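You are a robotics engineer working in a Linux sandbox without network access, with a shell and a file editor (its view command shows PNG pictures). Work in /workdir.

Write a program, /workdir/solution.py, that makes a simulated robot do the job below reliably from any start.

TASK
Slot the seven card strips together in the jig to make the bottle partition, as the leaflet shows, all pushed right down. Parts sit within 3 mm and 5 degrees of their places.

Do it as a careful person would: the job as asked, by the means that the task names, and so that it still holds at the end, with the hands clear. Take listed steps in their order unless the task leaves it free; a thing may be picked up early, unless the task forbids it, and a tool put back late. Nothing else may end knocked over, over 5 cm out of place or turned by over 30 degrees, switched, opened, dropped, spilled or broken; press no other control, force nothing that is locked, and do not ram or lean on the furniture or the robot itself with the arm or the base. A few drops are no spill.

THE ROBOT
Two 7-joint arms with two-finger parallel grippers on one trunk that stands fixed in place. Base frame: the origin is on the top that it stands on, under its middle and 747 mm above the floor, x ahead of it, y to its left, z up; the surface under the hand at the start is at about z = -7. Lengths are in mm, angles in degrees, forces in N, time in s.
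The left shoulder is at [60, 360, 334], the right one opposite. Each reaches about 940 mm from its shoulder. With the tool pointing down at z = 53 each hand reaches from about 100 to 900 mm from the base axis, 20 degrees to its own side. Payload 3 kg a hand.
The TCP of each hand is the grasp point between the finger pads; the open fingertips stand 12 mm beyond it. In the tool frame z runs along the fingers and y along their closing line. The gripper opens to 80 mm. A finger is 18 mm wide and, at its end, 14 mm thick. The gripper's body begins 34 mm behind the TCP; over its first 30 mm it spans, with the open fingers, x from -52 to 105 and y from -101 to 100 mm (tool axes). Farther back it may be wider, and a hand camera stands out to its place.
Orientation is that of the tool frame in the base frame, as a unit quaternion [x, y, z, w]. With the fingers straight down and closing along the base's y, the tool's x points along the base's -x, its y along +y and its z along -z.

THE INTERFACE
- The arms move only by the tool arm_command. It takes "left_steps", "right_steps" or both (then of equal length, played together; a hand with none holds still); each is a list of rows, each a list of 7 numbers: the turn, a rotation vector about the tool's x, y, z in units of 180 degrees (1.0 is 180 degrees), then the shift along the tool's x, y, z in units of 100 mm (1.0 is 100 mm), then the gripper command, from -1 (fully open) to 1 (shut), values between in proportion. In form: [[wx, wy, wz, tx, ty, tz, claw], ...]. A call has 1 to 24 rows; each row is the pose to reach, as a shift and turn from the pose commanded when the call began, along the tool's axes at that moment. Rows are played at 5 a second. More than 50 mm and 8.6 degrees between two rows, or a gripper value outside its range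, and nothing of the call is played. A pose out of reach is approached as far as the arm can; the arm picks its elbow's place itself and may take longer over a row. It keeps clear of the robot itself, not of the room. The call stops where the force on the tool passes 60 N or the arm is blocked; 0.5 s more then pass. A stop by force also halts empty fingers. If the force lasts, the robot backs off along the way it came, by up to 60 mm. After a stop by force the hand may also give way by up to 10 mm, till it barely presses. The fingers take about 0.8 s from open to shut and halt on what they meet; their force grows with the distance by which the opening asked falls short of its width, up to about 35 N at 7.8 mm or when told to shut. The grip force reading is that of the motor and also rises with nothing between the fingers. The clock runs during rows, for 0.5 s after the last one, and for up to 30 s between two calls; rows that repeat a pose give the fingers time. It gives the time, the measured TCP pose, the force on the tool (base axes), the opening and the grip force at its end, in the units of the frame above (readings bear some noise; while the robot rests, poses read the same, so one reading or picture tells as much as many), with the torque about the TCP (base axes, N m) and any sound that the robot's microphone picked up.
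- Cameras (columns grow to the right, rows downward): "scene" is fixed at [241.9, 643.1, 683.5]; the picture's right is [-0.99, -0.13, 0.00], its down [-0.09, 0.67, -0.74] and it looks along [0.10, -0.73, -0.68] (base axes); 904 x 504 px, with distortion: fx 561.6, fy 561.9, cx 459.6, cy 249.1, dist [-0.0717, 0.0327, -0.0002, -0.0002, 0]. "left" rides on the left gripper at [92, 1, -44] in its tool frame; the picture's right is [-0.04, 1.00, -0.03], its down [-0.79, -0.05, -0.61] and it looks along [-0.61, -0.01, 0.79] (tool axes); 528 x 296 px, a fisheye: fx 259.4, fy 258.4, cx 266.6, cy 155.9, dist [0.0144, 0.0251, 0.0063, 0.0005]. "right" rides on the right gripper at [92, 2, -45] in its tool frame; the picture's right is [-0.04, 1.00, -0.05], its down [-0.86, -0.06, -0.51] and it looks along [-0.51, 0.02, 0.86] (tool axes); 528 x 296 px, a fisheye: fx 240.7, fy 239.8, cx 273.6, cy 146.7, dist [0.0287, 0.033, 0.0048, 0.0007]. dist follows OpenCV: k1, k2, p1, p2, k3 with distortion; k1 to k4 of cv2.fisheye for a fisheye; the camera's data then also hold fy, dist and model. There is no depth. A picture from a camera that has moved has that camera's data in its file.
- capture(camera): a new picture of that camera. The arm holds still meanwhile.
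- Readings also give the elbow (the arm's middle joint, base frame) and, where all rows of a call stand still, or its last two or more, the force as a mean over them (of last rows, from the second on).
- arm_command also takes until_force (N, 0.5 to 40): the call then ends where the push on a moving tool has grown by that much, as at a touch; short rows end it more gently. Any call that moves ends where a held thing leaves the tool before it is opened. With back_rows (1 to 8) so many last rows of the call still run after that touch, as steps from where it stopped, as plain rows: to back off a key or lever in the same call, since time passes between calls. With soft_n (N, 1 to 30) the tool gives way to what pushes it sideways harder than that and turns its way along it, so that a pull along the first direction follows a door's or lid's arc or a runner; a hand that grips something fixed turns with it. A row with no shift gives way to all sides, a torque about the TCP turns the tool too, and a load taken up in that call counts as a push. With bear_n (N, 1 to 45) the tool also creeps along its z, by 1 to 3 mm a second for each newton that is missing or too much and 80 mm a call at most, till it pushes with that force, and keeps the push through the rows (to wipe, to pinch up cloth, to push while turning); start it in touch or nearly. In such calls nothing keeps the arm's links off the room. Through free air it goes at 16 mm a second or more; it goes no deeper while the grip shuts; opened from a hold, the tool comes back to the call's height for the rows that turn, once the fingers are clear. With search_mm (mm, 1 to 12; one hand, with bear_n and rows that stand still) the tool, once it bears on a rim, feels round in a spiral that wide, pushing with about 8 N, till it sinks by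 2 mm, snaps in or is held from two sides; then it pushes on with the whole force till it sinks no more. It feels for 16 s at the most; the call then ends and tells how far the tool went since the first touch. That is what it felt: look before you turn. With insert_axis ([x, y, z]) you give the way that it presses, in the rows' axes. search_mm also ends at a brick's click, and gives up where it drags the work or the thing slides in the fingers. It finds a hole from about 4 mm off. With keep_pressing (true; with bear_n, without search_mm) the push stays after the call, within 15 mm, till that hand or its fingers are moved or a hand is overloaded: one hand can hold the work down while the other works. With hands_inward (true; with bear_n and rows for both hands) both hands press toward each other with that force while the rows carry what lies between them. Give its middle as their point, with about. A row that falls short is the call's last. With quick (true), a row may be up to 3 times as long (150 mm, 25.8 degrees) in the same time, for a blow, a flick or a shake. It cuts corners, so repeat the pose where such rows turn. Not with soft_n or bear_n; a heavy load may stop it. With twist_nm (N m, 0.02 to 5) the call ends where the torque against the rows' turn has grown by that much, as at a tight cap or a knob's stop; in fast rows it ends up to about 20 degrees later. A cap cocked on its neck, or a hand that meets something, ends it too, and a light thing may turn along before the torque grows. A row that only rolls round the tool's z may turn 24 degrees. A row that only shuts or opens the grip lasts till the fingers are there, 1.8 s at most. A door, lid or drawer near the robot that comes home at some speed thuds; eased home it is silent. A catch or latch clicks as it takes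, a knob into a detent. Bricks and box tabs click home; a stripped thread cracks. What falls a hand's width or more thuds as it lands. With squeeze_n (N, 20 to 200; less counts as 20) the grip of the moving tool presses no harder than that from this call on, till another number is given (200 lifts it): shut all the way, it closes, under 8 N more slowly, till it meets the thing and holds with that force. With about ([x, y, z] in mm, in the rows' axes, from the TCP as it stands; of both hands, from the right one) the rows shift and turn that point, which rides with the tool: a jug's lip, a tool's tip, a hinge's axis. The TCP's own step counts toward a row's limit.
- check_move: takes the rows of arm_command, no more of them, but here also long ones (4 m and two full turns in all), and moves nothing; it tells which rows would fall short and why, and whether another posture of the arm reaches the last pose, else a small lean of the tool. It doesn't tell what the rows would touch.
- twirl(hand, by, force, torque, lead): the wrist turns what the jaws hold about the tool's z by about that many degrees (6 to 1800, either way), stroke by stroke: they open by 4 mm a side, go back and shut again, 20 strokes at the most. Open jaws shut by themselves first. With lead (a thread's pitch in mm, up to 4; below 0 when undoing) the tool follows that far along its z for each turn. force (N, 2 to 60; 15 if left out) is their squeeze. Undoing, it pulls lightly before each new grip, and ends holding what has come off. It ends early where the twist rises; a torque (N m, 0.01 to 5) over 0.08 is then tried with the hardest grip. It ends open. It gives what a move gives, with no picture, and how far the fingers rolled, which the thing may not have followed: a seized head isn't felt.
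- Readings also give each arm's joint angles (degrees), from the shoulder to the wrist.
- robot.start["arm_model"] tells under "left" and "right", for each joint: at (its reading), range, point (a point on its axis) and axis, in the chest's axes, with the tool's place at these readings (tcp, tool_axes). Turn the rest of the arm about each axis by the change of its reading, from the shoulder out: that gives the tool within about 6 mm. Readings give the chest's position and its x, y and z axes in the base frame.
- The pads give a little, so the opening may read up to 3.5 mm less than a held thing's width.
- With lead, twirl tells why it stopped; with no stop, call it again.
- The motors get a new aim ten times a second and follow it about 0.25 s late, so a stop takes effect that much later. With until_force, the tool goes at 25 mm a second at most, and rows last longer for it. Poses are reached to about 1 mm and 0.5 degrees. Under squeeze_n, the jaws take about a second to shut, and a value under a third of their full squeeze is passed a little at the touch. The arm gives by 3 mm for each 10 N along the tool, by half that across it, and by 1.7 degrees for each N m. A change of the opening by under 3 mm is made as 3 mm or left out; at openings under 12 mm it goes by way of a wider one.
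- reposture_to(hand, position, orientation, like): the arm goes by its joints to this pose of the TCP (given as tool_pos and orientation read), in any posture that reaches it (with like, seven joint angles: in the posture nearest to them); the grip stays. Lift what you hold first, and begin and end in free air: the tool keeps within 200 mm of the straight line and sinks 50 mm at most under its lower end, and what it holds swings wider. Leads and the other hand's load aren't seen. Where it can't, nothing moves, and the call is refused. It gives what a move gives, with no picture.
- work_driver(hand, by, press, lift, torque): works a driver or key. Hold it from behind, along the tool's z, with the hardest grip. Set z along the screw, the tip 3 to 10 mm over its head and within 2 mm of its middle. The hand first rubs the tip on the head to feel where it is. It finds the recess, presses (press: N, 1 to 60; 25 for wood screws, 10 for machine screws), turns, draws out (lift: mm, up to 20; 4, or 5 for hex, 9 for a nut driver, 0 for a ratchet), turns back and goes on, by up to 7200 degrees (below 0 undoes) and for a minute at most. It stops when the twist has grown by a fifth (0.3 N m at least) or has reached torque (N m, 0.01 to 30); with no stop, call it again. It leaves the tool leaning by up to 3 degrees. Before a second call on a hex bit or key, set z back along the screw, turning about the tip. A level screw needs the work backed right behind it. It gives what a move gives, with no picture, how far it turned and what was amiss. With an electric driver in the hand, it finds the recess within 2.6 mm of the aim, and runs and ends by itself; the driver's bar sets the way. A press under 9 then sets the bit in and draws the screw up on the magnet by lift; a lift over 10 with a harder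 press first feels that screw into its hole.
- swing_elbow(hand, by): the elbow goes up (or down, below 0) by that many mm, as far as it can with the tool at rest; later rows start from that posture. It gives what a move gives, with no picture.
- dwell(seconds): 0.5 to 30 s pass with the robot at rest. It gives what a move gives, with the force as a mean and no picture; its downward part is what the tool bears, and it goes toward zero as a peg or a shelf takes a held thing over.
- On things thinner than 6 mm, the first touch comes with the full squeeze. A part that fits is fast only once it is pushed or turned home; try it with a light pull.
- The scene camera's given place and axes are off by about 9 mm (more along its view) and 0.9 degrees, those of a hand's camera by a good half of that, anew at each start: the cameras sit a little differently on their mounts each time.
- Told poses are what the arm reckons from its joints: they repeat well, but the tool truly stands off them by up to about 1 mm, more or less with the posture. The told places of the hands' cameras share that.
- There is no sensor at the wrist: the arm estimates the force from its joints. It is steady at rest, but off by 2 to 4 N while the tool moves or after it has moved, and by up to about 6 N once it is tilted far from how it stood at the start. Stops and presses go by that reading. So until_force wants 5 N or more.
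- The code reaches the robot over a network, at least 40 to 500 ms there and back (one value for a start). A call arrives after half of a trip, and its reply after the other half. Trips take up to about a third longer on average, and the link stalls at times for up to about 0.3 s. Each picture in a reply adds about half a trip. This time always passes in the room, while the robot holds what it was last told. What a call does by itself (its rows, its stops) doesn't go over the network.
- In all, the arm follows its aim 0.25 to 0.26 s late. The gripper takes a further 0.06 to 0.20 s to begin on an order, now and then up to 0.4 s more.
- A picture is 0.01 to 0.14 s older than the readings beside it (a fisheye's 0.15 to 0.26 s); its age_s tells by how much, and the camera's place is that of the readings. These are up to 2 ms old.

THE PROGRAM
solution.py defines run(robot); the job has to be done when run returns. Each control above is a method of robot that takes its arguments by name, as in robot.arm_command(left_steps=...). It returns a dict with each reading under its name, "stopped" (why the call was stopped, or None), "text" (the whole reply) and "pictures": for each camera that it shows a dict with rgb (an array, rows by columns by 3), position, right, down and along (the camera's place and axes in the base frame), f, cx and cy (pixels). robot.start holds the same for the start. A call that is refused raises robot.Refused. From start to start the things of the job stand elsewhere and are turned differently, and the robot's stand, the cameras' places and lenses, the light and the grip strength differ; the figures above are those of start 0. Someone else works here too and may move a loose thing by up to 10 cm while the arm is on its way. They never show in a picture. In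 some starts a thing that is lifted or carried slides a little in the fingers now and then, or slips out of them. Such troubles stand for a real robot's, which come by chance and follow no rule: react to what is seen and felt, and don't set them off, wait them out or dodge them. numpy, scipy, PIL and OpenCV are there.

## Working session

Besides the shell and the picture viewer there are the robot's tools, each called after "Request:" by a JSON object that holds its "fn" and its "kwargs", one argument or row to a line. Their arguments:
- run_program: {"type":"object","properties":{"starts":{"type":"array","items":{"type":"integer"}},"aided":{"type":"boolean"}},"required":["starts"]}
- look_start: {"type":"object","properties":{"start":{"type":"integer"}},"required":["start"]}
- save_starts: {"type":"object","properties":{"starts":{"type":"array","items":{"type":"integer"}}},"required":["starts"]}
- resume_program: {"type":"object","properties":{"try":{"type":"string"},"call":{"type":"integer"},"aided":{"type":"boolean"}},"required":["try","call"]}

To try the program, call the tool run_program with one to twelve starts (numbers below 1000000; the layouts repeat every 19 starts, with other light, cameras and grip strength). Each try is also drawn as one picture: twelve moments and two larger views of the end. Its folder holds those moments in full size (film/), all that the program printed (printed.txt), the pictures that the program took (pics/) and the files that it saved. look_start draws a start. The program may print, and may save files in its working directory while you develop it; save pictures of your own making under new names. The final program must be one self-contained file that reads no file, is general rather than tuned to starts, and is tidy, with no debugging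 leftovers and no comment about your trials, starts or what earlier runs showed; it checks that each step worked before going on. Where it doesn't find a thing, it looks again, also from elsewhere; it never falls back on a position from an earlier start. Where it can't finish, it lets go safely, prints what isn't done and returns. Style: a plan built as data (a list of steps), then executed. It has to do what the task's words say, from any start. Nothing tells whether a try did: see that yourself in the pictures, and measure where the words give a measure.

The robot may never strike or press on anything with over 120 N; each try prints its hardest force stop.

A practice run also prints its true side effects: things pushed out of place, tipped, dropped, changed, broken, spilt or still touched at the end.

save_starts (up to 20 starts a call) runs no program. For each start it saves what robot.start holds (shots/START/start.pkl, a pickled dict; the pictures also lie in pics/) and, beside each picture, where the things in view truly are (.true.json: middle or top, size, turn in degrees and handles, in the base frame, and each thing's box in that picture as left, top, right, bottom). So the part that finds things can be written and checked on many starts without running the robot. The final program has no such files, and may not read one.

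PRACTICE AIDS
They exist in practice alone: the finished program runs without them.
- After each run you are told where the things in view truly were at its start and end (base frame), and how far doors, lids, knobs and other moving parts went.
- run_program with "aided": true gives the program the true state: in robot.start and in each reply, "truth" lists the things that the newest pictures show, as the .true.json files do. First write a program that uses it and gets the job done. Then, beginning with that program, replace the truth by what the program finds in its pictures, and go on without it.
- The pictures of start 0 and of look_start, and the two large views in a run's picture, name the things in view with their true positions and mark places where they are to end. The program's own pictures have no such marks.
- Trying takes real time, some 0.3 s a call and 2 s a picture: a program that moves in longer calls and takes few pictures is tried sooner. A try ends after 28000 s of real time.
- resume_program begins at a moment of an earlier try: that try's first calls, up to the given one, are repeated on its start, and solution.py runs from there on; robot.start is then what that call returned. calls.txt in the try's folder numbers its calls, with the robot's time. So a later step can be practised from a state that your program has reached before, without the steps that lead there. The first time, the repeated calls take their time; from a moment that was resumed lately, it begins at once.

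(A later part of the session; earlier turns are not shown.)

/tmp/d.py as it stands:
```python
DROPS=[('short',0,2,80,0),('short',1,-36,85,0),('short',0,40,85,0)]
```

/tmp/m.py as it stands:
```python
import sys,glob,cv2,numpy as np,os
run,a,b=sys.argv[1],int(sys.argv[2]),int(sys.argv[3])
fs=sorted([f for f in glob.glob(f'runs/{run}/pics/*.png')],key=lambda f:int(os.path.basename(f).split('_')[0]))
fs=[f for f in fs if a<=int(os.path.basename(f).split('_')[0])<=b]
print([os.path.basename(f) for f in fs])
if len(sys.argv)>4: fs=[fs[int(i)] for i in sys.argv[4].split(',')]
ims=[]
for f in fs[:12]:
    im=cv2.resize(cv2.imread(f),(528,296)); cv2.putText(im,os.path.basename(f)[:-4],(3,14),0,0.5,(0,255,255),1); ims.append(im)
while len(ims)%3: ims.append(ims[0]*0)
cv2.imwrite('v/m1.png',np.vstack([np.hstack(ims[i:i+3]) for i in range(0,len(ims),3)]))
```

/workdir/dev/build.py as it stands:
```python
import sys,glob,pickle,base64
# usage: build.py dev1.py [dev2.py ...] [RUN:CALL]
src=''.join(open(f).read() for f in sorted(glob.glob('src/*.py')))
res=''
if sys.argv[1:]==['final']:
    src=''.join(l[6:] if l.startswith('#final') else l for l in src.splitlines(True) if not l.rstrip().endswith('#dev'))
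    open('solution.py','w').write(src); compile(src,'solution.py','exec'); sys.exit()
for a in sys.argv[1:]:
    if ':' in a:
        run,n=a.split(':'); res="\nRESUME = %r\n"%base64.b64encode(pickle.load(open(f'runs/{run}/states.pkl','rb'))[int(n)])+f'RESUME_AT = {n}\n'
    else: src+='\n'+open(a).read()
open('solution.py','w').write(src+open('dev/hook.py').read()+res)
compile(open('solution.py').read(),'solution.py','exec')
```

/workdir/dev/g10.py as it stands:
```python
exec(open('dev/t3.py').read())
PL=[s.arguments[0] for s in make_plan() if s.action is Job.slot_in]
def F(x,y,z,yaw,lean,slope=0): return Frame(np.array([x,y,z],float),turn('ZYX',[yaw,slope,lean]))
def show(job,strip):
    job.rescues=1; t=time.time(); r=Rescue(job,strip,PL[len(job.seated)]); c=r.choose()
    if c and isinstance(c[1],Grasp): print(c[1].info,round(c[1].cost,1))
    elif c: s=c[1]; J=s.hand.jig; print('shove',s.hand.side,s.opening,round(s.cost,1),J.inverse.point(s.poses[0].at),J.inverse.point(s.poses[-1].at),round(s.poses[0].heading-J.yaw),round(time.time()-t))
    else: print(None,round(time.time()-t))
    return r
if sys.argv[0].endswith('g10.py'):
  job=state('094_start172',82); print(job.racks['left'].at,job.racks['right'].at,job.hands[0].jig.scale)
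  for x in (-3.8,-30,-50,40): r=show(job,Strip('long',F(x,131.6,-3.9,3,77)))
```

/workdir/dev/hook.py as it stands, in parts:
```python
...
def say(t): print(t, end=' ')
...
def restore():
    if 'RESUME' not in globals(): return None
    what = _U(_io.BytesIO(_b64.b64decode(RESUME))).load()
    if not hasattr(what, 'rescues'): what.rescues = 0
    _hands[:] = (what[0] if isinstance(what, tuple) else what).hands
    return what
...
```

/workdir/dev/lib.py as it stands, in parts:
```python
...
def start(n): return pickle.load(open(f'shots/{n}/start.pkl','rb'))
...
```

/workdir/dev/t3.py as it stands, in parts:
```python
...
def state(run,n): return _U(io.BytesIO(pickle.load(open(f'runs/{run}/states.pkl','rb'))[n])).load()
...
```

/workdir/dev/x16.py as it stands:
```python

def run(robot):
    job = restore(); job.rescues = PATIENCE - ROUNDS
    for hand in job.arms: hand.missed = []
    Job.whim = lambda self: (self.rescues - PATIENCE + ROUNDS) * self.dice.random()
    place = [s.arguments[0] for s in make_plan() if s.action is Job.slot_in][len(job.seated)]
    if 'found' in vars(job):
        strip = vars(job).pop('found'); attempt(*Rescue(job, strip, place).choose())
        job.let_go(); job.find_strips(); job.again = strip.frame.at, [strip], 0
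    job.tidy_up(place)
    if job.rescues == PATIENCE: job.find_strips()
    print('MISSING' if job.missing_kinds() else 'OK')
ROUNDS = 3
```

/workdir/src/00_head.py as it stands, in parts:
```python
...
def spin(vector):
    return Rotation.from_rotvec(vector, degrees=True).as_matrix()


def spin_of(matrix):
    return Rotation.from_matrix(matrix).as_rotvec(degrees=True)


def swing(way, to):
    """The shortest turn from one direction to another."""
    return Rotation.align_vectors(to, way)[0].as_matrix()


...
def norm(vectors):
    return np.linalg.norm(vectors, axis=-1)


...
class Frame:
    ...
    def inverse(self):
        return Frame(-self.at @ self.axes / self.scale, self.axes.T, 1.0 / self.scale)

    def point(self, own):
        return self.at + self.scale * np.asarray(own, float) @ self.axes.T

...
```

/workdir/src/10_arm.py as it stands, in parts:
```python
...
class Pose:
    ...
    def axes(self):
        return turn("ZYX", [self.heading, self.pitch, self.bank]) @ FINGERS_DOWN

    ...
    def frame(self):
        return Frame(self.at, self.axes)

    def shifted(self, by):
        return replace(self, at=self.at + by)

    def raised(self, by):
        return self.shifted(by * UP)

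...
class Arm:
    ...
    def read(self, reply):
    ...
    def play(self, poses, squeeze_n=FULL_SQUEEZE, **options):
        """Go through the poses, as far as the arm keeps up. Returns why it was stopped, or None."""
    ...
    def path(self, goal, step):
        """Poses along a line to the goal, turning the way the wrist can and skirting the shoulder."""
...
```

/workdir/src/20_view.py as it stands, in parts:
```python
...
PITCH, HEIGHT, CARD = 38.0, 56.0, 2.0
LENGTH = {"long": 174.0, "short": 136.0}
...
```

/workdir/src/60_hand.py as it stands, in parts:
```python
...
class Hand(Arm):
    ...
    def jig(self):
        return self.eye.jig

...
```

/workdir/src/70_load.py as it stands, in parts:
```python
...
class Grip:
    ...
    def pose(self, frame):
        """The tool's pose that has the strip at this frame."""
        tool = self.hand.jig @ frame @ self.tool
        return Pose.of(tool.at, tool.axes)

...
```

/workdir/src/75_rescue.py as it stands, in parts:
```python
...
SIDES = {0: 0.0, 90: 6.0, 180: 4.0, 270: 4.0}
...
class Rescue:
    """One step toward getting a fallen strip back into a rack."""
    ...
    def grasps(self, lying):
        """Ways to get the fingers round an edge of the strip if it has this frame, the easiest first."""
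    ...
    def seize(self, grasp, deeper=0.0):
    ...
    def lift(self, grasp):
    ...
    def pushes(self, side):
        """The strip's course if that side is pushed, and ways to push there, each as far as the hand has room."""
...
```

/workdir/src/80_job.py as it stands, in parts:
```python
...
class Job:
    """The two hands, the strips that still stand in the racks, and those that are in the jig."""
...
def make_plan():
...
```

```bash
cd /workdir && cut -c1-130 runs/096_start138/trace.txt | sed 's/squee=20.0//' | head -22; python3 /tmp/m.py 096_start138 0 9999 >/dev/null; ls runs/096_start138/pics/*.png | wc -l; python3 - <<'EOF'
import cv2,glob,numpy as np
fs=sorted(glob.glob('/workdir/runs/096_start138/pics/*.png'))
print([f[-14:] for f in fs])
cv2.imwrite('/workdir/v/m1.png',np.hstack([cv2.resize(cv2.imread(f),(528,296)) for f in fs[6:9]]))
EOF
```

```text
209 t394 arm r [80.2 -103.4 104.8] h-2.9 p16.0 b-12.4 F[1.9 0.8 0.2] g31.2 NEWl[38.1 -0.2 28.0] y89 t0 NEWl[-0.0 -0.4 28.0] y89 t0
210 t398 arm r [79.9 -103.7 58.7] h-2.9 p16.0 b-12.4 F[1.2 0.2 0.5] g31.2 until=8.0  
211 t401 arm r [71.7 -109.5 30.3] h-2.9 p15.7 b-12.7 F[2.6 -0.8 1.1] g31.2 until=6.0  
212 t402 arm r [71.8 -109.5 30.4] h-2.9 p15.7 b-12.7 F[2.8 -0.9 1.2] g27.3   
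213 t404 arm r [71.8 -109.4 30.4] h-2.9 p15.7 b-12.7 F[2.9 -1.0 1.2] g24.3   
214 t406 arm r [71.8 -109.4 30.4] h-2.9 p15.7 b-12.7 F[2.8 -0.8 1.1] g20.4 NEWs[8.9 -127.9 19.0] y0 t73   
215 t407 arm r [71.8 -109.4 30.4] h-2.9 p15.7 b-12.7 F[2.7 -0.6 1.1] g17.4 NEWs[-2.0 -156.2 24.0] y0 t4 NEWs[8.9 -127.9 23.0] y0 t
216 t408 arm r [71.9 -109.4 30.4] h-2.9 p15.7 b-12.7 F[3.1 -0.5 1.2] g13.5 NEWs[-1.2 -157.4 26.0] y0 t7 NEWs[9.4 -130.1 28.0] y1 t
217 t410 arm r [73.0 -110.4 32.3] h-2.6 p15.6 b-12.9 F[3.8 -1.8 3.3] g11.1 NEWs[10.1 -131.3 29.0] y0 t59   
218 t415 arm r [72.2 -111.2 41.7] h-2.6 p15.9 b-13.0 F[2.7 -4.8 1.9] g7.5 NEWs[8.9 -132.0 32.0] y1 t50   
219 t418 arm r [71.6 -110.0 46.6] h-2.9 p15.8 b-12.5 F[2.8 1.0 -0.6] g0.0 in[-49.4 -20.3 -27.6] t73 NEWs[4.1 -156.6 24.0] y0 t6 sq
220 t422 arm r [71.9 -109.6 57.0] h-3.0 p15.9 b-12.5 F[1.0 0.7 -0.2] g0.0 in[-49.6 -20.7 -38.0] t73   
221 t427 arm r [72.0 -109.4 66.6] h-3.0 p15.9 b-12.5 F[1.1 0.5 -1.2] g0.0 NEWs[21.2 -127.7 19.0] y0 t73   
222 t432 arm r [72.0 -109.6 76.3] h-3.0 p15.9 b-12.5 F[2.0 0.5 -1.2] g0.0   
223 t437 arm r [71.7 -109.4 86.1] h-3.0 p15.9 b-12.5 F[0.4 0.8 -0.4] g0.0   
224 t438 arm r [71.6 -109.5 105.4] h-2.8 p15.7 b-12.5 F[1.9 -0.2 0.0] g0.0   
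225 t440 arm r [39.3 -74.0 157.1] h-0.1 p22.9 b0.1 F[2.7 -0.4 -0.1] g0.0   
226 t440 arm r [39.3 -74.0 157.0] h0.0 p22.9 b0.0 F[2.6 -0.4 -0.1] g0.0   
227 capture right #0 rack
228 t444 arm r [39.4 -324.5 157.3] h-0.1 p23.0 b0.1 F[2.2 -1.3 0.2] g0.0   
229 t445 arm r [39.5 -324.1 157.3] h-0.1 p22.9 b-0.0 F[2.2 -1.3 0.1] g0.0   
230 capture right #1 rack
18
['/247_right.png', '/269_right.png', '/272_right.png', '/276_right.png', '/279_right.png', '/282_right.png', '/286_right.png', '/289_right.png', '/292_right.png', '/314_right.png', '/317_right.png', '/322_right.png', '/325_right.png', '/328_right.png', '/331_right.png', '/334_right.png', '/337_right.png', '/338_scene.png']
```

View /workdir/v/m1.png

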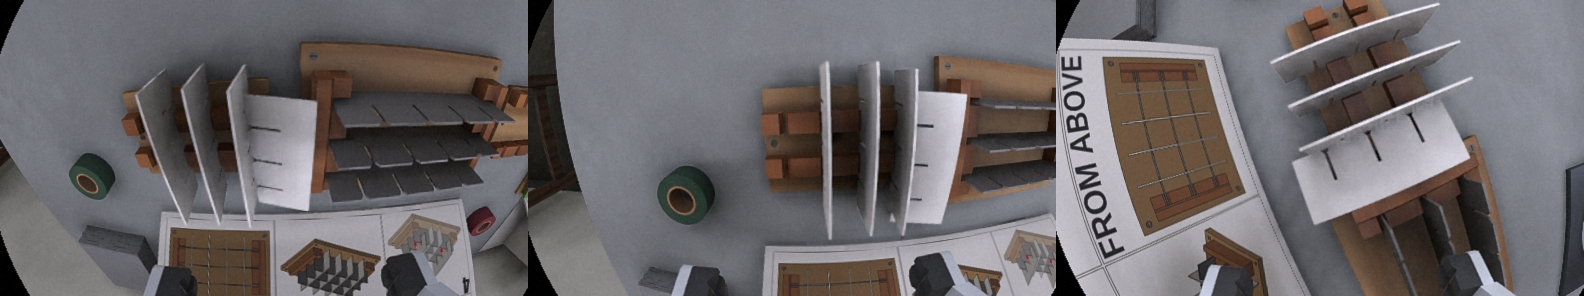

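```bash
cd /workdir && cat > dev/gs.py <<'EOF'
import glob,re,sys
R=[]
for f in sorted(glob.glob('/workdir/runs/*/printed.txt')):
    if int(f.split('/')[-2][:3])<int(sys.argv[1]): continue
    s=open(f).read()
    for m in re.finditer(r'lift(.),(\S+?)(/-?\d+)? (g\d+) g(\d+\.\d)([^<\n]{0,70})',s):
        v=[float(x) for x in m[2].split(',')]
        if len(v)!=6: continue
        ok=float(m[5])>0.2 and 'not hold' not in m[6] and 'left the' not in m[6]
        R.append((v[5]%180>0,v[4],abs(v[3]),abs(v[0]),ok))
for end in (False,True):
    for h in (20,15,12,10,8):
        print('end' if end else 'edge',h,*['%d@%d%s'%(r[2],r[3],'' if r[4] else '!') for r in sorted(R) if r[:2]==(end,h)])
EOF
python3 dev/gs.py 60; cat > /tmp/a.py <<'EOF'
exec(open('dev/g10.py').read())
job=state('075_start138',208); job.rescues=1
print([(h.side,len(h.missed)) for h in job.hands])
for h in job.arms: h.missed=[]
r=Rescue(job,job.found,PL[3])
print([(g.info,round(g.cost,1)) for g in itertools.islice(r.grasps(r.frame),4)])
for side in SIDES:
    fr,sh=r.pushes(side); print(side,len(fr),[len(s.poses) for s in sh])
    for f in fr[2:14:2]:
        g=next(r.grasps(f),None); print('   ',f.at.round(),Rotation.from_matrix(f.axes).as_euler('ZYX',degrees=True).round(),g and (g.info,round(g.cost,1)))
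EOF
python3 /tmp/a.py
```

```text
[('right', 0)]
[(('r', 63.0, 15.0, 12.0, -65, 8.0, 0), np.float64(15.9)), (('r', 63.0, 15.0, 12.0, -65, 10.0, 0), np.float64(16.0)), (('r', 63.0, 15.0, 12.0, -65, 12.0, 0), np.float64(16.1))]
0 1 [0, 0, 0, 0, 0, 0, 0, 0]
90 12 [0, 0, 0, 4, 0, 0, 0, 0]
    [  -1. -128.    8.] [   0.    0. -105.] (('r', 15.0, 15.0, 34.0, 56, 8.0, 90), np.float64(124.5))
    [ -11. -129.    8.] [   0.    0. -105.] (('r', 15.0, 15.0, 22.0, 68, 8.0, 90), np.float64(25.2))
    [ -21. -129.    8.] [   0.    0. -105.] (('r', -15.0, -15.0, 28.0, -62, 12.0, 270), np.float64(123.4))
    [ -31. -129.    8.] [   0.    0. -105.] (('r', -15.0, -15.0, 28.0, -62, 12.0, 270), np.float64(124.3))
    [ -41. -129.    8.] [   0.    0. -105.] (('r', -15.0, -30.0, 28.0, -62, 12.0, 270), np.float64(17.4))
180 3 [0, 0, 0, 0, 0, 0, 0, 0]
    [   9. -118.   19.] [  0.   0. -74.] (('r', 70.0, 0.0, 12.0, -62, 8.0, 0), np.float64(11.2))
270 8 [0, 0, 0, 0, 2, 3, 3, 4]
    [  19. -128.    8.] [   0.    0. -105.] None
    [  29. -128.    8.] [   0.    0. -105.] None
    [  39. -128.    8.] [   0.    0. -105.] NoneTraceback (most recent call last):
  File "/workdir/dev/gs.py", line 7, in <module>
    v=[float(x) for x in m[2].split(',')]
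       ~~~~~^^^
ValueError: could not convert string to float: 'False'
```

```bash
cd /workdir && python3 dev/build.py final && sed -i "s/        v=\[float(x) for x in m\[2\].split(',')\]/        v=[float(x) for x in m[2].replace('False','0').replace('True','180').split(',')]/" dev/gs.py && python3 dev/gs.py 50
```

```text
edge 20 0@19 0@19 0@19 1@19 7@85 12@19 12@19 12@19 20@19 21@38! 21@38 24@19 30@0 31@73!
edge 15 42@73 51@38 56@38 56@38 57@0 59@73
edge 12 52@0 61@38 62@38 63@0 64@85!
edge 10 60@38 61@73 68@38 68@73 70@38
edge 8 8@0 59@38 60@38! 65@38 65@63! 66@38! 68@73 71@38! 71@38
end 20 9@0 30@15
end 15 46@15 47@15 51@15 53@0 54@0 56@0 56@0
end 12 62@15! 62@15! 62@15
end 10 62@0 62@15 67@0! 67@0!
end 8 56@15 62@0! 72@0!
```

```bash
cd /workdir && python3 dev/build.py dev/x16.py 078_start151:253
```

```text
(no output)
```

Request:
{"fn": "resume_program", "kwargs": {
  "try": "078_start151",
  "call": 253,
  "aided": true
}}

```text
start 151: the program ran to its end; ended at 1136 s after 231 calls; force stops 0; side effects: none; picture: runs/097_start151/film.png
truly, at the start (base frame, mm): long strip middle [210.0, -219.0, 24.0], turned -13.0 degrees; long strip middle [237.0, -129.0, 24.0], turned 167.0 degrees; long strip middle [230.0, -160.0, 24.0], turned -13.0 degrees; short strip middle [317.0, 219.0, 24.0], turned 167.0 degrees; short strip middle [310.0, 188.0, 24.0], turned -13.0 degrees; short strip middle [223.0, -191.0, 24.0], turned -13.0 degrees; short strip middle [324.0, 251.0, 24.0], turned -13.0 degrees; leaflet middle [502.0, -9.0, 118.0], turned -95.0 degrees; spine cloth roll middle [585.0, 287.0, 3.0], turned -123.0 degrees; leaflet middle [674.0, 528.0, 118.0], turned -103.0 degrees; green swatch middle [429.0, 338.0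, 9.0], turned -103.0 degrees; cut board pile middle [453.0, -371.0, 47.0], turned 29.0 degrees; blue swatch middle [423.0, 416.0, 9.0], turned -104.0 degrees; orange swatch middle [468.0, 499.0, 9.0], turned -120.0 degrees; spine cloth roll middle [317.0, -323.0, 3.0], turned -150.0 degrees; red swatch middle [336.0, 520.0, 9.0], turned -105.0 degrees
truly, at the end (base frame, mm): long strip middle [302.0, -180.0, 4.0], turned -13.0 degrees; long strip middle [307.0, 17.0, 28.0], turned 77.0 degrees; long strip middle [272.0, 25.0, 28.0], turned -103.0 degrees; short strip middle [317.0, 219.0, 24.0], turned 167.0 degrees; short strip middle [310.0, 188.0, 24.0], turned -13.0 degrees; short strip middle [224.0, -193.0, 24.0], turned -13.0 degrees; short strip middle [324.0, 251.0, 24.0], turned -13.0 degrees; green swatch middle [429.0, 338.0, 9.0], turned -103.0 degrees; leaflet middle [502.0, -9.0, 118.0], turned -95.0 degrees; purple swatch middle [269.0, 375.0, 9.0], turned -103.0 degrees; blue swatch middle [423.0, 416.0, 9.0], turned -104.0 degrees; spine cloth roll middle [585.0, 287.0, 3.0], turned -123.0 degrees; orange swatch middle [468.0, 499.0, 9.0], turned -120.0 degrees; leaflet middle [674.0, 528.0, 118.0], turned -103.0 degrees
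liftl,-15,0,28,62,12,90/12 g23 g0.0 hand Setback: the fingers do not hold the long strip.
<-10,-199,11 t90 y179 w22> liftr,15,30,22,-68,8,270/15 g0 g0.0 hand Setback: the fingers do not hold the long strip.
<7,-201,11 t89 y-2 w20> liftl,-15,0,28,62,10,90/13 g13 g0.0 hand Setback: the fingers do not hold the long strip.
. . . <79,-205,3 t89 y179 w12> . . . . MISSING

END l74,-192,3/90 l35,1,27/0 l-1,1,27/0 s-1,200,23/0 s-1,168,23/0 s1,-222,23/6 s-1,233,23/0
real 512 cpu 192
```

```bash
cd /workdir && python3 dev/build.py dev/x16.py 083_start159:121
```

```text
(no output)
```

Request:
{"fn": "resume_program", "kwargs": {
  "try": "083_start159",
  "call": 121,
  "aided": true
}}

```text
start 159: the program ran to its end; ended at 556 s after 145 calls; force stops 0; side effects: none; picture: runs/098_start159/film.png
truly, at the start (base frame, mm): long strip middle [350.0, 205.0, 32.0], turned -8.0 degrees; long strip middle [335.0, 175.0, 32.0], turned -8.0 degrees; long strip middle [330.0, 143.0, 32.0], turned -8.0 degrees; short strip middle [283.0, -177.0, 32.0], turned -8.0 degrees; short strip middle [278.0, -209.0, 32.0], turned -8.0 degrees; short strip middle [274.0, -241.0, 32.0], turned -8.0 degrees; short strip middle [269.0, -274.0, 32.0], turned -8.0 degrees; cut board pile middle [489.0, -394.0, 16.0], turned -20.0 degrees; spine cloth roll middle [601.0, 254.0, 9.0], turned -125.0 degrees; leaflet middle [565.0, -30.0, 127.0], turned -100.0 degrees; green swatch middle [437.0, 303.0, 16.0], turned -98.0 degrees; blue swatch middle [438.0, 380.0, 16.0], turned -98.0 degrees; leaflet middle [666.0, 511.0, 127.0], turned -98.0 degrees; spine cloth roll middle [315.0, -390.0, 9.0], turned -85.0 degrees; orange swatch middle [470.0, 452.0,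 16.0], turned -98.0 degrees
truly, at the end (base frame, mm): long strip middle [350.0, 205.0, 32.0], turned -8.0 degrees; long strip middle [335.0, 175.0, 32.0], turned -8.0 degrees; long strip middle [405.0, 26.0, 7.0], turned -87.0 degrees; short strip middle [283.0, -177.0, 32.0], turned -8.0 degrees; short strip middle [278.0, -209.0, 32.0], turned -8.0 degrees; short strip middle [274.0, -241.0, 32.0], turned -8.0 degrees; short strip middle [269.0, -274.0, 32.0], turned -8.0 degrees; green swatch middle [437.0, 303.0, 16.0], turned -98.0 degrees; blue swatch middle [438.0, 380.0, 16.0], turned -98.0 degrees; purple swatch middle [275.0, 327.0, 16.0], turned -98.0 degrees; cream swatch middle [278.0, 411.0, 16.0], turned -98.0 degrees; orange swatch middle [470.0, 452.0, 16.0], turned -98.0 degrees; red swatch middle [298.0, 488.0, 16.0], turned -115.0 degrees; spine cloth roll middle [601.0, 254.0, 9.0], turned -125.0 degrees; leaflet middle [666.0, 511.0, 127.0], turned -98.0 degrees; binding nut middle [203.0, 564.0, 3.0], turned 138.0 degrees
liftl,-38,0,28,66,8,0/10 g14 g0.0 Setback: the fingers do not hold the long strip.
<21,42,17 t93 y-68 w31> pushl36,13,g20 <59,52,18 t89 y-68 w27> liftl,0,0,22,68,8,0/7 g11 g0.0 Setback: the fingers do not hold the long strip.
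<95,65,-1 t78 y-78 w24> For now the fingers cannot get at a fallen long strip.
MISSING

END l11,231,23/4 l1,199,23/0 l92,62,-2/79 s1,-156,23/0 s0,-189,23/0 s1,-221,23/0 s1,-254,23/0
real 276 cpu 80
```

```bash
cd /workdir && python3 dev/build.py final; for r in 097_start151 098_start159; do cut -c1-125 runs/$r/trace.txt | sed 's/squee=20.0//; s/ arm / /' | awk '/until=6/{f=1} f&&n++<17'; echo; done; awk '/CHECKPOINT.*found/{c++} c==2' runs/098_start159/trace.txt | cut -c1-125 | sed 's/squee=20.0//; s/ arm / /' | awk '/until=6/{f=1} f&&n++<13'
```

```text
256 t519 l [-65.4 -166.2 16.5] h-92.1 p0.1 b28.1 F[-1.1 -0.9 0.6] g35.5 until=6.0  
257 t521 l [-65.3 -166.2 16.5] h-92.1 p0.1 b28.1 F[-1.4 -0.9 0.6] g32.4   
258 t522 l [-65.3 -166.2 16.5] h-92.1 p0.1 b28.1 F[-1.4 -0.7 0.6] g29.5   
259 t524 l [-65.3 -166.1 16.5] h-92.1 p0.1 b28.1 F[-1.3 -0.8 0.6] g26.4   
260 t525 l [-65.2 -166.3 17.2] h-92.1 p0.0 b28.5 F[-1.0 -0.9 2.5] g23.3   
261 t526 l [-65.2 -166.3 17.1] h-92.1 p0.0 b28.5 F[-0.7 -0.9 2.5] g23.3   
262 t527 l [-65.2 -166.2 17.1] h-92.1 p0.0 b28.5 F[-0.9 -0.6 2.4] g23.3   
263 t528 l [-65.3 -166.2 17.1] h-92.1 p0.0 b28.5 F[-1.1 -0.7 2.6] g23.3   
264 t533 l [-65.4 -166.4 49.0] h-92.2 p-0.0 b28.4 F[-1.9 0.8 5.0] g9.6 NEWl[7.3 -184.0 18.2] y-2 t91   
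265 t539 l [-65.1 -166.0 79.6] h-92.2 p-0.1 b28.1 F[-1.5 -0.7 2.5] g4.3 NEWl[5.1 -183.5 32.2] y-2 t90   
266 t544 l [-65.1 -166.1 110.5] h-92.4 p0.2 b28.0 F[-1.9 0.9 1.5] g1.7 NEWl[-2.1 -183.1 46.2] y-2 t90   
267 t547 l [-64.5 -166.6 126.7] h-92.4 p0.2 b28.0 F[-1.7 1.1 1.6] g0.0 NEWl[-10.5 -187.0 11.2] y-1 t90  STOP  t
268 t552 l [-64.7 -166.1 158.3] h-92.4 p0.2 b28.0 F[-1.1 0.6 0.3] g0.0   
269 t557 l [-64.7 -166.3 189.3] h-91.9 p-0.2 b28.3 F[-0.6 0.4 -1.1] g0.0   
270 t558 l [-65.1 -166.2 190.4] h-91.9 p-0.2 b28.3 F[-1.1 0.6 1.1] g0.0   
271 t562 l [36.5 75.2 158.6] h0.2 p21.9 b0.2 F[-1.1 -1.2 -1.5] g0.0   
272 t563 l [36.4 75.2 158.6] h0.2 p21.9 b0.2 F[-1.0 -1.1 -1.7] g0.0   

124 t210 l [-32.7 55.4 27.2] h-66.1 p8.4 b27.9 F[-2.2 0.4 0.2] g31.8 until=6.0  
125 t211 l [-32.8 55.3 27.2] h-66.1 p8.4 b27.9 F[-2.2 0.5 0.1] g27.9   
126 t212 l [-32.8 55.3 27.2] h-66.1 p8.4 b27.9 F[-2.2 0.5 0.1] g24.9   
127 t213 l [-32.8 55.3 27.1] h-66.1 p8.4 b27.9 F[-2.3 0.4 0.1] g21.0   
128 t215 l [-33.0 55.1 27.5] h-66.1 p8.4 b28.0 F[-3.3 -0.5 2.0] g18.6 NEWl[1.3 30.6 15.4] y114 t93   
129 t216 l [-32.6 54.1 27.8] h-66.0 p8.4 b28.5 F[-3.6 0.9 3.3] g16.5   
130 t222 l [-32.7 54.3 29.0] h-66.2 p8.6 b28.6 F[-1.7 -1.0 6.2] g13.8 NEWl[3.3 30.9 15.4] y114 t92   
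131 t226 l [-32.4 53.5 38.5] h-66.1 p8.7 b28.3 F[-2.8 -1.2 2.7] g8.4 NEWl[6.1 32.4 20.4] y114 t81   
132 t231 l [-32.1 54.5 47.7] h-66.2 p8.4 b28.3 F[-1.0 -0.3 3.0] g5.7 NEWl[5.9 33.4 26.4] y113 t71   
133 t236 l [-32.7 55.2 56.8] h-65.9 p8.6 b28.0 F[-0.6 1.5 0.6] g1.8 in[34.3 28.8 -27.4] t64   
134 t237 l [-32.8 54.8 58.9] h-65.9 p8.6 b28.0 F[-1.5 1.7 0.3] g0.0 NEWl[21.0 40.6 16.4] y111 t94  STOP  the he
135 t242 l [-32.9 55.0 68.6] h-65.9 p8.6 b28.0 F[-0.9 1.3 -0.1] g0.0   
136 t246 l [-33.3 55.1 78.8] h-65.9 p8.6 b28.0 F[-0.2 1.5 -0.2] g0.0   
137 t249 l [-32.5 55.2 83.3] h-65.9 p8.6 b28.0 F[-0.9 0.4 -0.7] g0.0   
138 t250 l [-32.7 55.2 121.3] h-66.1 p8.5 b27.9 F[-1.1 1.1 0.6] g0.0   
139 t253 l [36.1 71.5 161.1] h-0.1 p22.8 b-0.2 F[0.2 1.3 -2.1] g0.0   
140 t254 l [36.0 71.4 161.0] h-0.2 p22.8 b-0.2 F[0.3 1.5 -2.2] g0.0   

210 t430 l [42.1 43.1 25.7] h-69.1 p11.2 b21.8 F[-2.4 1.9 0.3] g33.9 until=6.0  
211 t431 l [42.0 43.0 25.9] h-69.2 p11.2 b21.8 F[-2.5 1.8 0.5] g30.0   
212 t432 l [41.9 43.0 25.9] h-69.2 p11.2 b21.8 F[-2.3 1.8 0.4] g27.0   
213 t434 l [41.9 43.0 25.8] h-69.2 p11.2 b21.8 F[-2.2 1.9 0.5] g23.1 NEWl[59.0 50.3 17.4] y110 t89   
214 t435 l [41.9 43.0 26.0] h-69.2 p11.2 b21.9 F[-2.0 1.5 0.9] g20.1   
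215 t437 l [41.7 42.2 26.8] h-69.2 p11.2 b22.0 F[-1.3 0.2 2.7] g16.5 NEWl[61.8 51.7 17.4] y112 t85   
216 t442 l [41.6 42.0 28.3] h-69.1 p11.2 b22.3 F[-0.7 0.5 5.8] g11.1 NEWl[63.8 52.0 17.4] y112 t83   
217 t447 l [42.3 42.5 37.0] h-69.2 p11.5 b22.3 F[0.6 -0.0 2.3] g5.1 NEWl[64.4 55.1 18.4] y112 t67   
218 t452 l [42.2 43.1 46.0] h-68.9 p11.3 b22.1 F[0.2 0.1 1.3] g2.4 in[-4.3 25.3 -24.6] t55   
219 t457 l [41.6 43.0 55.8] h-69.0 p11.3 b22.1 F[-1.5 1.4 0.9] g0.0 NEWl[91.6 62.2 -1.6] y101 t79  STOP  the he
220 t462 l [41.9 43.0 65.4] h-68.9 p11.3 b22.0 F[-1.8 2.3 1.4] g0.0   
221 t466 l [42.2 42.8 76.0] h-68.9 p11.3 b22.0 F[-2.0 1.1 1.1] g0.0   
222 t469 l [41.5 42.8 82.4] h-68.9 p11.3 b22.0 F[-1.8 0.5 -0.6] g0.0   
```

```bash
cd /workdir && cat > dev/x21.py <<'EOF'

def run(robot):
    job = restore(); job.rescues = 1
    for hand in job.arms: hand.missed = []
    place = [s.arguments[0] for s in make_plan() if s.action is Job.slot_in][len(job.seated)]
    r = Rescue(job, vars(job).pop('found'), place)
    grasp = next(g for g in r.grasps(r.frame) if WANT is None or g.info == WANT)
    r.seize(grasp); hand = grasp.grip.hand
    L = (LENGTH[r.kind] if grasp.side % 180 else HEIGHT) * hand.jig.scale
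    z = hand.aim.axes[:, 2]
    cands = [hand.jig.axes @ r.frame.axes[:, 0 if grasp.side % 180 else 2] * s for s in (1, -1)]
    way = max(cands, key=lambda w: w @ z); n = hand.aim.axes[:, 1]; end = way - way @ n * n
    v = spin_of(swing(way, end)); start = hand.aim
    N = int(norm(v) / DEG)
    poses = [start.shifted(L * (way - spin(v * k / N) @ way) * [ARC, ARC, 1.0]) for k in range(1, N + 1)]
    def hold():
        T = [t for t in robot.last['truth'] if r.kind in t['name']]; t = min(T, key=lambda t: norm(t['centre'] - hand.pose.at) - t['tilt'] % 179)
        c = hand.pose.frame.inverse.point(t['centre']); dy = abs(c[1]) + hand.gap / 2
        say('%.0f/g%.1f/F%.0f' % (12 - c[2] + np.sqrt(max(L * L / 4 - dy * dy, 0)), hand.gap, norm(hand.force)))
    for part in np.array_split(np.arange(N), PARTS):
        hand.play([poses[i] for i in part], squeeze_n=SQ); hold()
    hand.play(hand.path(hand.aim.raised(25.0), 3.0)); hold()
WANT = None; ARC = 0.0; DEG = 1.5; PARTS = 3; SQ = 200.0
EOF
python3 dev/build.py dev/x21.py 078_start151:253
```

```text
(no output)
```

Request:
{"fn": "resume_program", "kwargs": {
  "try": "078_start151",
  "call": 253,
  "aided": true
}}

```text
start 151: the program ran to its end; ended at 521 s after 13 calls; force stops 0; side effects: the hand isn't clear of part long; picture: runs/099_start151/film.png
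truly, at the start (base frame, mm): long strip middle [210.0, -219.0, 24.0], turned -13.0 degrees; long strip middle [237.0, -129.0, 24.0], turned 167.0 degrees; long strip middle [230.0, -160.0, 24.0], turned -13.0 degrees; short strip middle [317.0, 219.0, 24.0], turned 167.0 degrees; short strip middle [310.0, 188.0, 24.0], turned -13.0 degrees; short strip middle [223.0, -191.0, 24.0], turned -13.0 degrees; short strip middle [324.0, 251.0, 24.0], turned -13.0 degrees; leaflet middle [502.0, -9.0, 118.0], turned -95.0 degrees; spine cloth roll middle [585.0, 287.0, 3.0], turned -123.0 degrees; leaflet middle [674.0, 528.0, 118.0], turned -103.0 degrees; green swatch middle [429.0, 338.0, 9.0], turned -103.0 degrees; cut board pile middle [453.0, -371.0, 47.0], turned 29.0 degrees; blue swatch middle [423.0, 416.0, 9.0], turned -104.0 degrees; orange swatch middle [468.0, 499.0, 9.0], turned -120.0 degrees; spine cloth roll middle [317.0, -323.0, 3.0], turned -150.0 degrees; red swatch middle [336.0, 520.0, 9.0], turned -105.0 degrees
truly, at the end (base frame, mm): long strip middle [259.0, -164.0, 12.0], turned -18.0 degrees; long strip middle [307.0, 17.0, 28.0], turned 77.0 degrees; long strip middle [272.0, 25.0, 28.0], turned -103.0 degrees; short strip middle [317.0, 219.0, 24.0], turned 167.0 degrees; short strip middle [310.0, 188.0, 24.0], turned -13.0 degrees; short strip middle [224.0, -193.0, 24.0], turned -13.0 degrees; short strip middle [324.0, 251.0, 24.0], turned -13.0 degrees; spine cloth roll middle [317.0, -323.0, 3.0], turned -150.0 degrees; leaflet middle [502.0, -9.0, 118.0], turned -95.0 degrees; cut board pile middle [453.0, -371.0, 47.0], turned 29.0 degrees
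liftl,-15,0,28,62,12,90/12 g24 -15/g0.0/F2  1732, in run
    hand.play([poses[i] for i in part], squeeze_n=SQ); hold()
    ~~~~~~~~~^^^^^^^^^^^^^^^^^^^^^^^^^^^^^^^^^^^^^^^^
  File "solution.py", line 232, in play
    reply = self.call(self.robot.arm_command, **{f"{self.side}_steps": rows}, squeeze_n=squeeze_n, **options)
  File "solution.py", line 178, in call
    raise Trouble(f"the {self.side} arm refused a call: {refusal}") from refusal
<run_path>.Trouble: the left arm refused a call: row 1 steps farther than a row can; nothing moved


END l28,-186,11/90 l35,1,27/0 l-1,1,27/0 s-1,200,23/0 s-1,168,23/0 s1,-222,23/6 s-1,233,23/0
real 18 cpu 3
```

```bash
cd /workdir && echo "ARC = 1.0" > /tmp/d.py && python3 dev/build.py dev/x21.py /tmp/d.py 083_start159:121
```

```text
(no output)
```

Request:
{"fn": "resume_program", "kwargs": {
  "try": "083_start159",
  "call": 121,
  "aided": true
}}

```text
start 159: the program ran to its end; ended at 236 s after 14 calls; force stops 0; side effects: part long was dropped, not set down; picture: runs/100_start159/film.png
truly, at the start (base frame, mm): long strip middle [350.0, 205.0, 32.0], turned -8.0 degrees; long strip middle [335.0, 175.0, 32.0], turned -8.0 degrees; long strip middle [330.0, 143.0, 32.0], turned -8.0 degrees; short strip middle [283.0, -177.0, 32.0], turned -8.0 degrees; short strip middle [278.0, -209.0, 32.0], turned -8.0 degrees; short strip middle [274.0, -241.0, 32.0], turned -8.0 degrees; short strip middle [269.0, -274.0, 32.0], turned -8.0 degrees; cut board pile middle [489.0, -394.0, 16.0], turned -20.0 degrees; spine cloth roll middle [601.0, 254.0, 9.0], turned -125.0 degrees; leaflet middle [565.0, -30.0, 127.0], turned -100.0 degrees; green swatch middle [437.0, 303.0, 16.0], turned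 -98.0 degrees; blue swatch middle [438.0, 380.0, 16.0], turned -98.0 degrees; leaflet middle [666.0, 511.0, 127.0], turned -98.0 degrees; spine cloth roll middle [315.0, -390.0, 9.0], turned -85.0 degrees; orange swatch middle [470.0, 452.0, 16.0], turned -98.0 degrees
truly, at the end (base frame, mm): long strip middle [350.0, 205.0, 32.0], turned -8.0 degrees; long strip middle [335.0, 175.0, 32.0], turned -8.0 degrees; long strip middle [323.0, 12.0, 24.0], turned -74.0 degrees; short strip middle [283.0, -177.0, 32.0], turned -8.0 degrees; short strip middle [278.0, -209.0, 32.0], turned -8.0 degrees; short strip middle [274.0, -241.0, 32.0], turned -8.0 degrees; short strip middle [269.0, -274.0, 32.0], turned -8.0 degrees; leaflet middle [565.0, -30.0, 127.0], turned -100.0 degrees; purple swatch middle [275.0, 327.0, 16.0], turned -98.0 degrees; green swatch middle [437.0, 303.0, 16.0], turned -98.0 degrees; spine cloth roll middle [601.0, 254.0, 9.0], turned -125.0 degrees; blue swatch middle [438.0, 380.0, 16.0], turned -98.0 degrees; cream swatch middle [278.0, 411.0, 16.0], turned -98.0 degrees; spine cloth roll middle [315.0, -390.0, 9.0], turned -85.0 degrees; cut board pile middle [489.0, -394.0, 16.0], turned -20.0 degrees
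liftl,-38,0,28,66,8,0/10 g13 -4/g0.0/F2 -11/g0.0/F2 -27/g0.0/F1 -63/g0.0/F3 
END l11,231,23/4 l1,199,23/0 l13,36,15/94 s1,-156,23/0 s0,-189,23/0 s1,-221,23/0 s1,-254,23/0
real 26 cpu 3
```

```bash
cd /workdir && echo "ARC = 1.0; SQ = 20.0; DEG = 1.0" > /tmp/d.py && python3 dev/build.py dev/x21.py /tmp/d.py 078_start151:253
```

```text
(no output)
```

Request:
{"fn": "resume_program", "kwargs": {
  "try": "078_start151",
  "call": 253,
  "aided": true
}}

```text
start 151: the program ran to its end; ended at 523 s after 14 calls; force stops 0; side effects: none; picture: runs/101_start151/film.png
truly, at the start (base frame, mm): long strip middle [210.0, -219.0, 24.0], turned -13.0 degrees; long strip middle [237.0, -129.0, 24.0], turned 167.0 degrees; long strip middle [230.0, -160.0, 24.0], turned -13.0 degrees; short strip middle [317.0, 219.0, 24.0], turned 167.0 degrees; short strip middle [310.0, 188.0, 24.0], turned -13.0 degrees; short strip middle [223.0, -191.0, 24.0], turned -13.0 degrees; short strip middle [324.0, 251.0, 24.0], turned -13.0 degrees; leaflet middle [502.0, -9.0, 118.0], turned -95.0 degrees; spine cloth roll middle [585.0, 287.0, 3.0], turned -123.0 degrees; leaflet middle [674.0, 528.0, 118.0], turned -103.0 degrees; green swatch middle [429.0, 338.0, 9.0], turned -103.0 degrees; cut board pile middle [453.0, -371.0, 47.0], turned 29.0 degrees; blue swatch middle [423.0, 416.0, 9.0], turned -104.0 degrees; orange swatch middle [468.0, 499.0, 9.0], turned -120.0 degrees; spine cloth roll middle [317.0, -323.0, 3.0], turned -150.0 degrees; red swatch middle [336.0, 520.0, 9.0], turned -105.0 degrees
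truly, at the end (base frame, mm): long strip middle [254.0, -160.0, 12.0], turned -17.0 degrees; long strip middle [307.0, 17.0, 28.0], turned 77.0 degrees; long strip middle [272.0, 25.0, 28.0], turned -103.0 degrees; short strip middle [317.0, 219.0, 24.0], turned 167.0 degrees; short strip middle [310.0, 188.0, 24.0], turned -13.0 degrees; short strip middle [224.0, -193.0, 24.0], turned -13.0 degrees; short strip middle [324.0, 251.0, 24.0], turned -13.0 degrees; spine cloth roll middle [317.0, -323.0, 3.0], turned -150.0 degrees; leaflet middle [502.0, -9.0, 118.0], turned -95.0 degrees; cut board pile middle [453.0, -371.0, 47.0], turned 29.0 degrees
liftl,-15,0,28,62,12,90/12 g23 12/g15.6/F3 -12/g0.0/F2  1732, in run
    hand.play([poses[i] for i in part], squeeze_n=SQ); hold()
    ~~~~~~~~~^^^^^^^^^^^^^^^^^^^^^^^^^^^^^^^^^^^^^^^^
  File "solution.py", line 232, in play
    reply = self.call(self.robot.arm_command, **{f"{self.side}_steps": rows}, squeeze_n=squeeze_n, **options)
  File "solution.py", line 178, in call
    raise Trouble(f"the {self.side} arm refused a call: {refusal}") from refusal
<run_path>.Trouble: the left arm refused a call: row 1 steps farther than a row can; nothing moved


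END l23,-184,11/90 l35,1,27/0 l-1,1,27/0 s-1,200,23/0 s-1,168,23/0 s1,-222,23/6 s-1,233,23/0
real 20 cpu 3
```

```bash
cd /workdir && python3 dev/build.py dev/x21.py /tmp/d.py 083_start159:121
```

```text
(no output)
```

Request:
{"fn": "resume_program", "kwargs": {
  "try": "083_start159",
  "call": 121,
  "aided": true
}}

```text
start 159: the program ran to its end; ended at 242 s after 17 calls; force stops 0; side effects: part long was dropped, not set down; picture: runs/102_start159/film.png
truly, at the start (base frame, mm): long strip middle [350.0, 205.0, 32.0], turned -8.0 degrees; long strip middle [335.0, 175.0, 32.0], turned -8.0 degrees; long strip middle [330.0, 143.0, 32.0], turned -8.0 degrees; short strip middle [283.0, -177.0, 32.0], turned -8.0 degrees; short strip middle [278.0, -209.0, 32.0], turned -8.0 degrees; short strip middle [274.0, -241.0, 32.0], turned -8.0 degrees; short strip middle [269.0, -274.0, 32.0], turned -8.0 degrees; cut board pile middle [489.0, -394.0, 16.0], turned -20.0 degrees; spine cloth roll middle [601.0, 254.0, 9.0], turned -125.0 degrees; leaflet middle [565.0, -30.0, 127.0], turned -100.0 degrees; green swatch middle [437.0, 303.0, 16.0], turned -98.0 degrees; blue swatch middle [438.0, 380.0, 16.0], turned -98.0 degrees; leaflet middle [666.0, 511.0, 127.0], turned -98.0 degrees; spine cloth roll middle [315.0, -390.0, 9.0], turned -85.0 degrees; orange swatch middle [470.0, 452.0, 16.0], turned -98.0 degrees
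truly, at the end (base frame, mm): long strip middle [350.0, 205.0, 32.0], turned -8.0 degrees; long strip middle [335.0, 175.0, 32.0], turned -8.0 degrees; long strip middle [326.0, 11.0, 24.0], turned -70.0 degrees; short strip middle [283.0, -177.0, 32.0], turned -8.0 degrees; short strip middle [278.0, -209.0, 32.0], turned -8.0 degrees; short strip middle [274.0, -241.0, 32.0], turned -8.0 degrees; short strip middle [269.0, -274.0, 32.0], turned -8.0 degrees; leaflet middle [565.0, -30.0, 127.0], turned -100.0 degrees; purple swatch middle [275.0, 327.0, 16.0], turned -98.0 degrees; green swatch middle [437.0, 303.0, 16.0], turned -98.0 degrees; spine cloth roll middle [601.0, 254.0, 9.0], turned -125.0 degrees; blue swatch middle [438.0, 380.0, 16.0], turned -98.0 degrees; cream swatch middle [278.0, 411.0, 16.0], turned -98.0 degrees; spine cloth roll middle [315.0, -390.0, 9.0], turned -85.0 degrees; cut board pile middle [489.0, -394.0, 16.0], turned -20.0 degrees
liftl,-38,0,28,66,8,0/10 g10 -6/g0.0/F2 -12/g0.0/F3 -25/g0.0/F2 -64/g0.0/F2 
END l11,231,23/4 l1,199,23/0 l16,36,15/95 s1,-156,23/0 s0,-189,23/0 s1,-221,23/0 s1,-254,23/0
real 27 cpu 3
```

```bash
cd /workdir && sed -i 's/    for part in np.array_split(np.arange(N), PARTS):/    for part in np.array_split(np.arange(N), PARTS):\n        if hand.gap == 0: return/' dev/x21.py && echo "ARC = 0.0; SQ = 20.0; DEG = 2.5; PARTS = 2" > /tmp/d.py && python3 dev/build.py dev/x21.py /tmp/d.py 078_start151:253
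```

```text
(no output)
```

Request:
{"fn": "resume_program", "kwargs": {
  "try": "078_start151",
  "call": 253,
  "aided": true
}}

```text
start 151: the program ran to its end; ended at 522 s after 13 calls; force stops 0; side effects: part long is still touched; picture: runs/103_start151/film.png
truly, at the start (base frame, mm): long strip middle [210.0, -219.0, 24.0], turned -13.0 degrees; long strip middle [237.0, -129.0, 24.0], turned 167.0 degrees; long strip middle [230.0, -160.0, 24.0], turned -13.0 degrees; short strip middle [317.0, 219.0, 24.0], turned 167.0 degrees; short strip middle [310.0, 188.0, 24.0], turned -13.0 degrees; short strip middle [223.0, -191.0, 24.0], turned -13.0 degrees; short strip middle [324.0, 251.0, 24.0], turned -13.0 degrees; leaflet middle [502.0, -9.0, 118.0], turned -95.0 degrees; spine cloth roll middle [585.0, 287.0, 3.0], turned -123.0 degrees; leaflet middle [674.0, 528.0, 118.0], turned -103.0 degrees; green swatch middle [429.0, 338.0, 9.0], turned -103.0 degrees; cut board pile middle [453.0, -371.0, 47.0], turned 29.0 degrees; blue swatch middle [423.0, 416.0, 9.0], turned -104.0 degrees; orange swatch middle [468.0, 499.0, 9.0], turned -120.0 degrees; spine cloth roll middle [317.0, -323.0, 3.0], turned -150.0 degrees; red swatch middle [336.0, 520.0, 9.0], turned -105.0 degrees
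truly, at the end (base frame, mm): long strip middle [243.0, -157.0, 16.0], turned -16.0 degrees; long strip middle [307.0, 17.0, 28.0], turned 77.0 degrees; long strip middle [272.0, 25.0, 28.0], turned -103.0 degrees; short strip middle [317.0, 219.0, 24.0], turned 167.0 degrees; short strip middle [310.0, 188.0, 24.0], turned -13.0 degrees; short strip middle [224.0, -193.0, 24.0], turned -13.0 degrees; short strip middle [324.0, 251.0, 24.0], turned -13.0 degrees; spine cloth roll middle [317.0, -323.0, 3.0], turned -150.0 degrees; leaflet middle [502.0, -9.0, 118.0], turned -95.0 degrees; cut board pile middle [453.0, -371.0, 47.0], turned 29.0 degrees
liftl,-15,0,28,62,12,90/12 g23 8/g10.8/F1  1733, in run
    hand.play([poses[i] for i in part], squeeze_n=SQ); hold()
    ~~~~~~~~~^^^^^^^^^^^^^^^^^^^^^^^^^^^^^^^^^^^^^^^^
  File "solution.py", line 232, in play
    reply = self.call(self.robot.arm_command, **{f"{self.side}_steps": rows}, squeeze_n=squeeze_n, **options)
  File "solution.py", line 178, in call
    raise Trouble(f"the {self.side} arm refused a call: {refusal}") from refusal
<run_path>.Trouble: the left arm refused a call: row 1 steps farther than a row can; nothing moved


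END l11,-183,15/91 l35,1,27/0 l-1,1,27/0 s-1,200,23/0 s-1,168,23/0 s1,-222,23/6 s-1,233,23/0
real 19 cpu 3
```

```bash
cd /workdir && echo "ARC = 0.0; SQ = 20.0; DEG = 6.0; PARTS = 1" > /tmp/d.py && python3 dev/build.py dev/x21.py /tmp/d.py 083_start159:121
```

```text
(no output)
```

Request:
{"fn": "resume_program", "kwargs": {
  "try": "083_start159",
  "call": 121,
  "aided": true
}}

```text
start 159: the program ran to its end; ended at 228 s after 12 calls; force stops 0; side effects: part long was dropped, not set down; picture: runs/104_start159/film.png
truly, at the start (base frame, mm): long strip middle [350.0, 205.0, 32.0], turned -8.0 degrees; long strip middle [335.0, 175.0, 32.0], turned -8.0 degrees; long strip middle [330.0, 143.0, 32.0], turned -8.0 degrees; short strip middle [283.0, -177.0, 32.0], turned -8.0 degrees; short strip middle [278.0, -209.0, 32.0], turned -8.0 degrees; short strip middle [274.0, -241.0, 32.0], turned -8.0 degrees; short strip middle [269.0, -274.0, 32.0], turned -8.0 degrees; cut board pile middle [489.0, -394.0, 16.0], turned -20.0 degrees; spine cloth roll middle [601.0, 254.0, 9.0], turned -125.0 degrees; leaflet middle [565.0, -30.0, 127.0], turned -100.0 degrees; green swatch middle [437.0, 303.0, 16.0], turned -98.0 degrees; blue swatch middle [438.0, 380.0, 16.0], turned -98.0 degrees; leaflet middle [666.0, 511.0, 127.0], turned -98.0 degrees; spine cloth roll middle [315.0, -390.0, 9.0], turned -85.0 degrees; orange swatch middle [470.0, 452.0, 16.0], turned -98.0 degrees
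truly, at the end (base frame, mm): long strip middle [350.0, 205.0, 32.0], turned -8.0 degrees; long strip middle [335.0, 175.0, 32.0], turned -8.0 degrees; long strip middle [340.0, 16.0, 25.0], turned -78.0 degrees; short strip middle [283.0, -177.0, 32.0], turned -8.0 degrees; short strip middle [278.0, -209.0, 32.0], turned -8.0 degrees; short strip middle [274.0, -241.0, 32.0], turned -8.0 degrees; short strip middle [269.0, -274.0, 32.0], turned -8.0 degrees; leaflet middle [565.0, -30.0, 127.0], turned -100.0 degrees; purple swatch middle [275.0, 327.0, 16.0], turned -98.0 degrees; green swatch middle [437.0, 303.0, 16.0], turned -98.0 degrees; cream swatch middle [278.0, 411.0, 16.0], turned -98.0 degrees; blue swatch middle [438.0, 380.0, 16.0], turned -98.0 degrees; spine cloth roll middle [315.0, -390.0, 9.0], turned -85.0 degrees; spine cloth roll middle [601.0, 254.0, 9.0], turned -125.0 degrees; cut board pile middle [489.0, -394.0, 16.0], turned -20.0 degrees
liftl,-38,0,28,66,8,0/10 g16 -41/g0.0/F2 -56/g0.0/F1 
END l11,231,23/4 l1,199,23/0 l29,43,16/93 s1,-156,23/0 s0,-189,23/0 s1,-221,23/0 s1,-254,23/0
real 23 cpu 3
```

```bash
cd /workdir && echo "ARC = 0.0; SQ = 20.0; DEG = 0.5; PARTS = 30" > /tmp/d.py && python3 dev/build.py dev/x21.py /tmp/d.py 078_start151:253
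```

```text
(no output)
```

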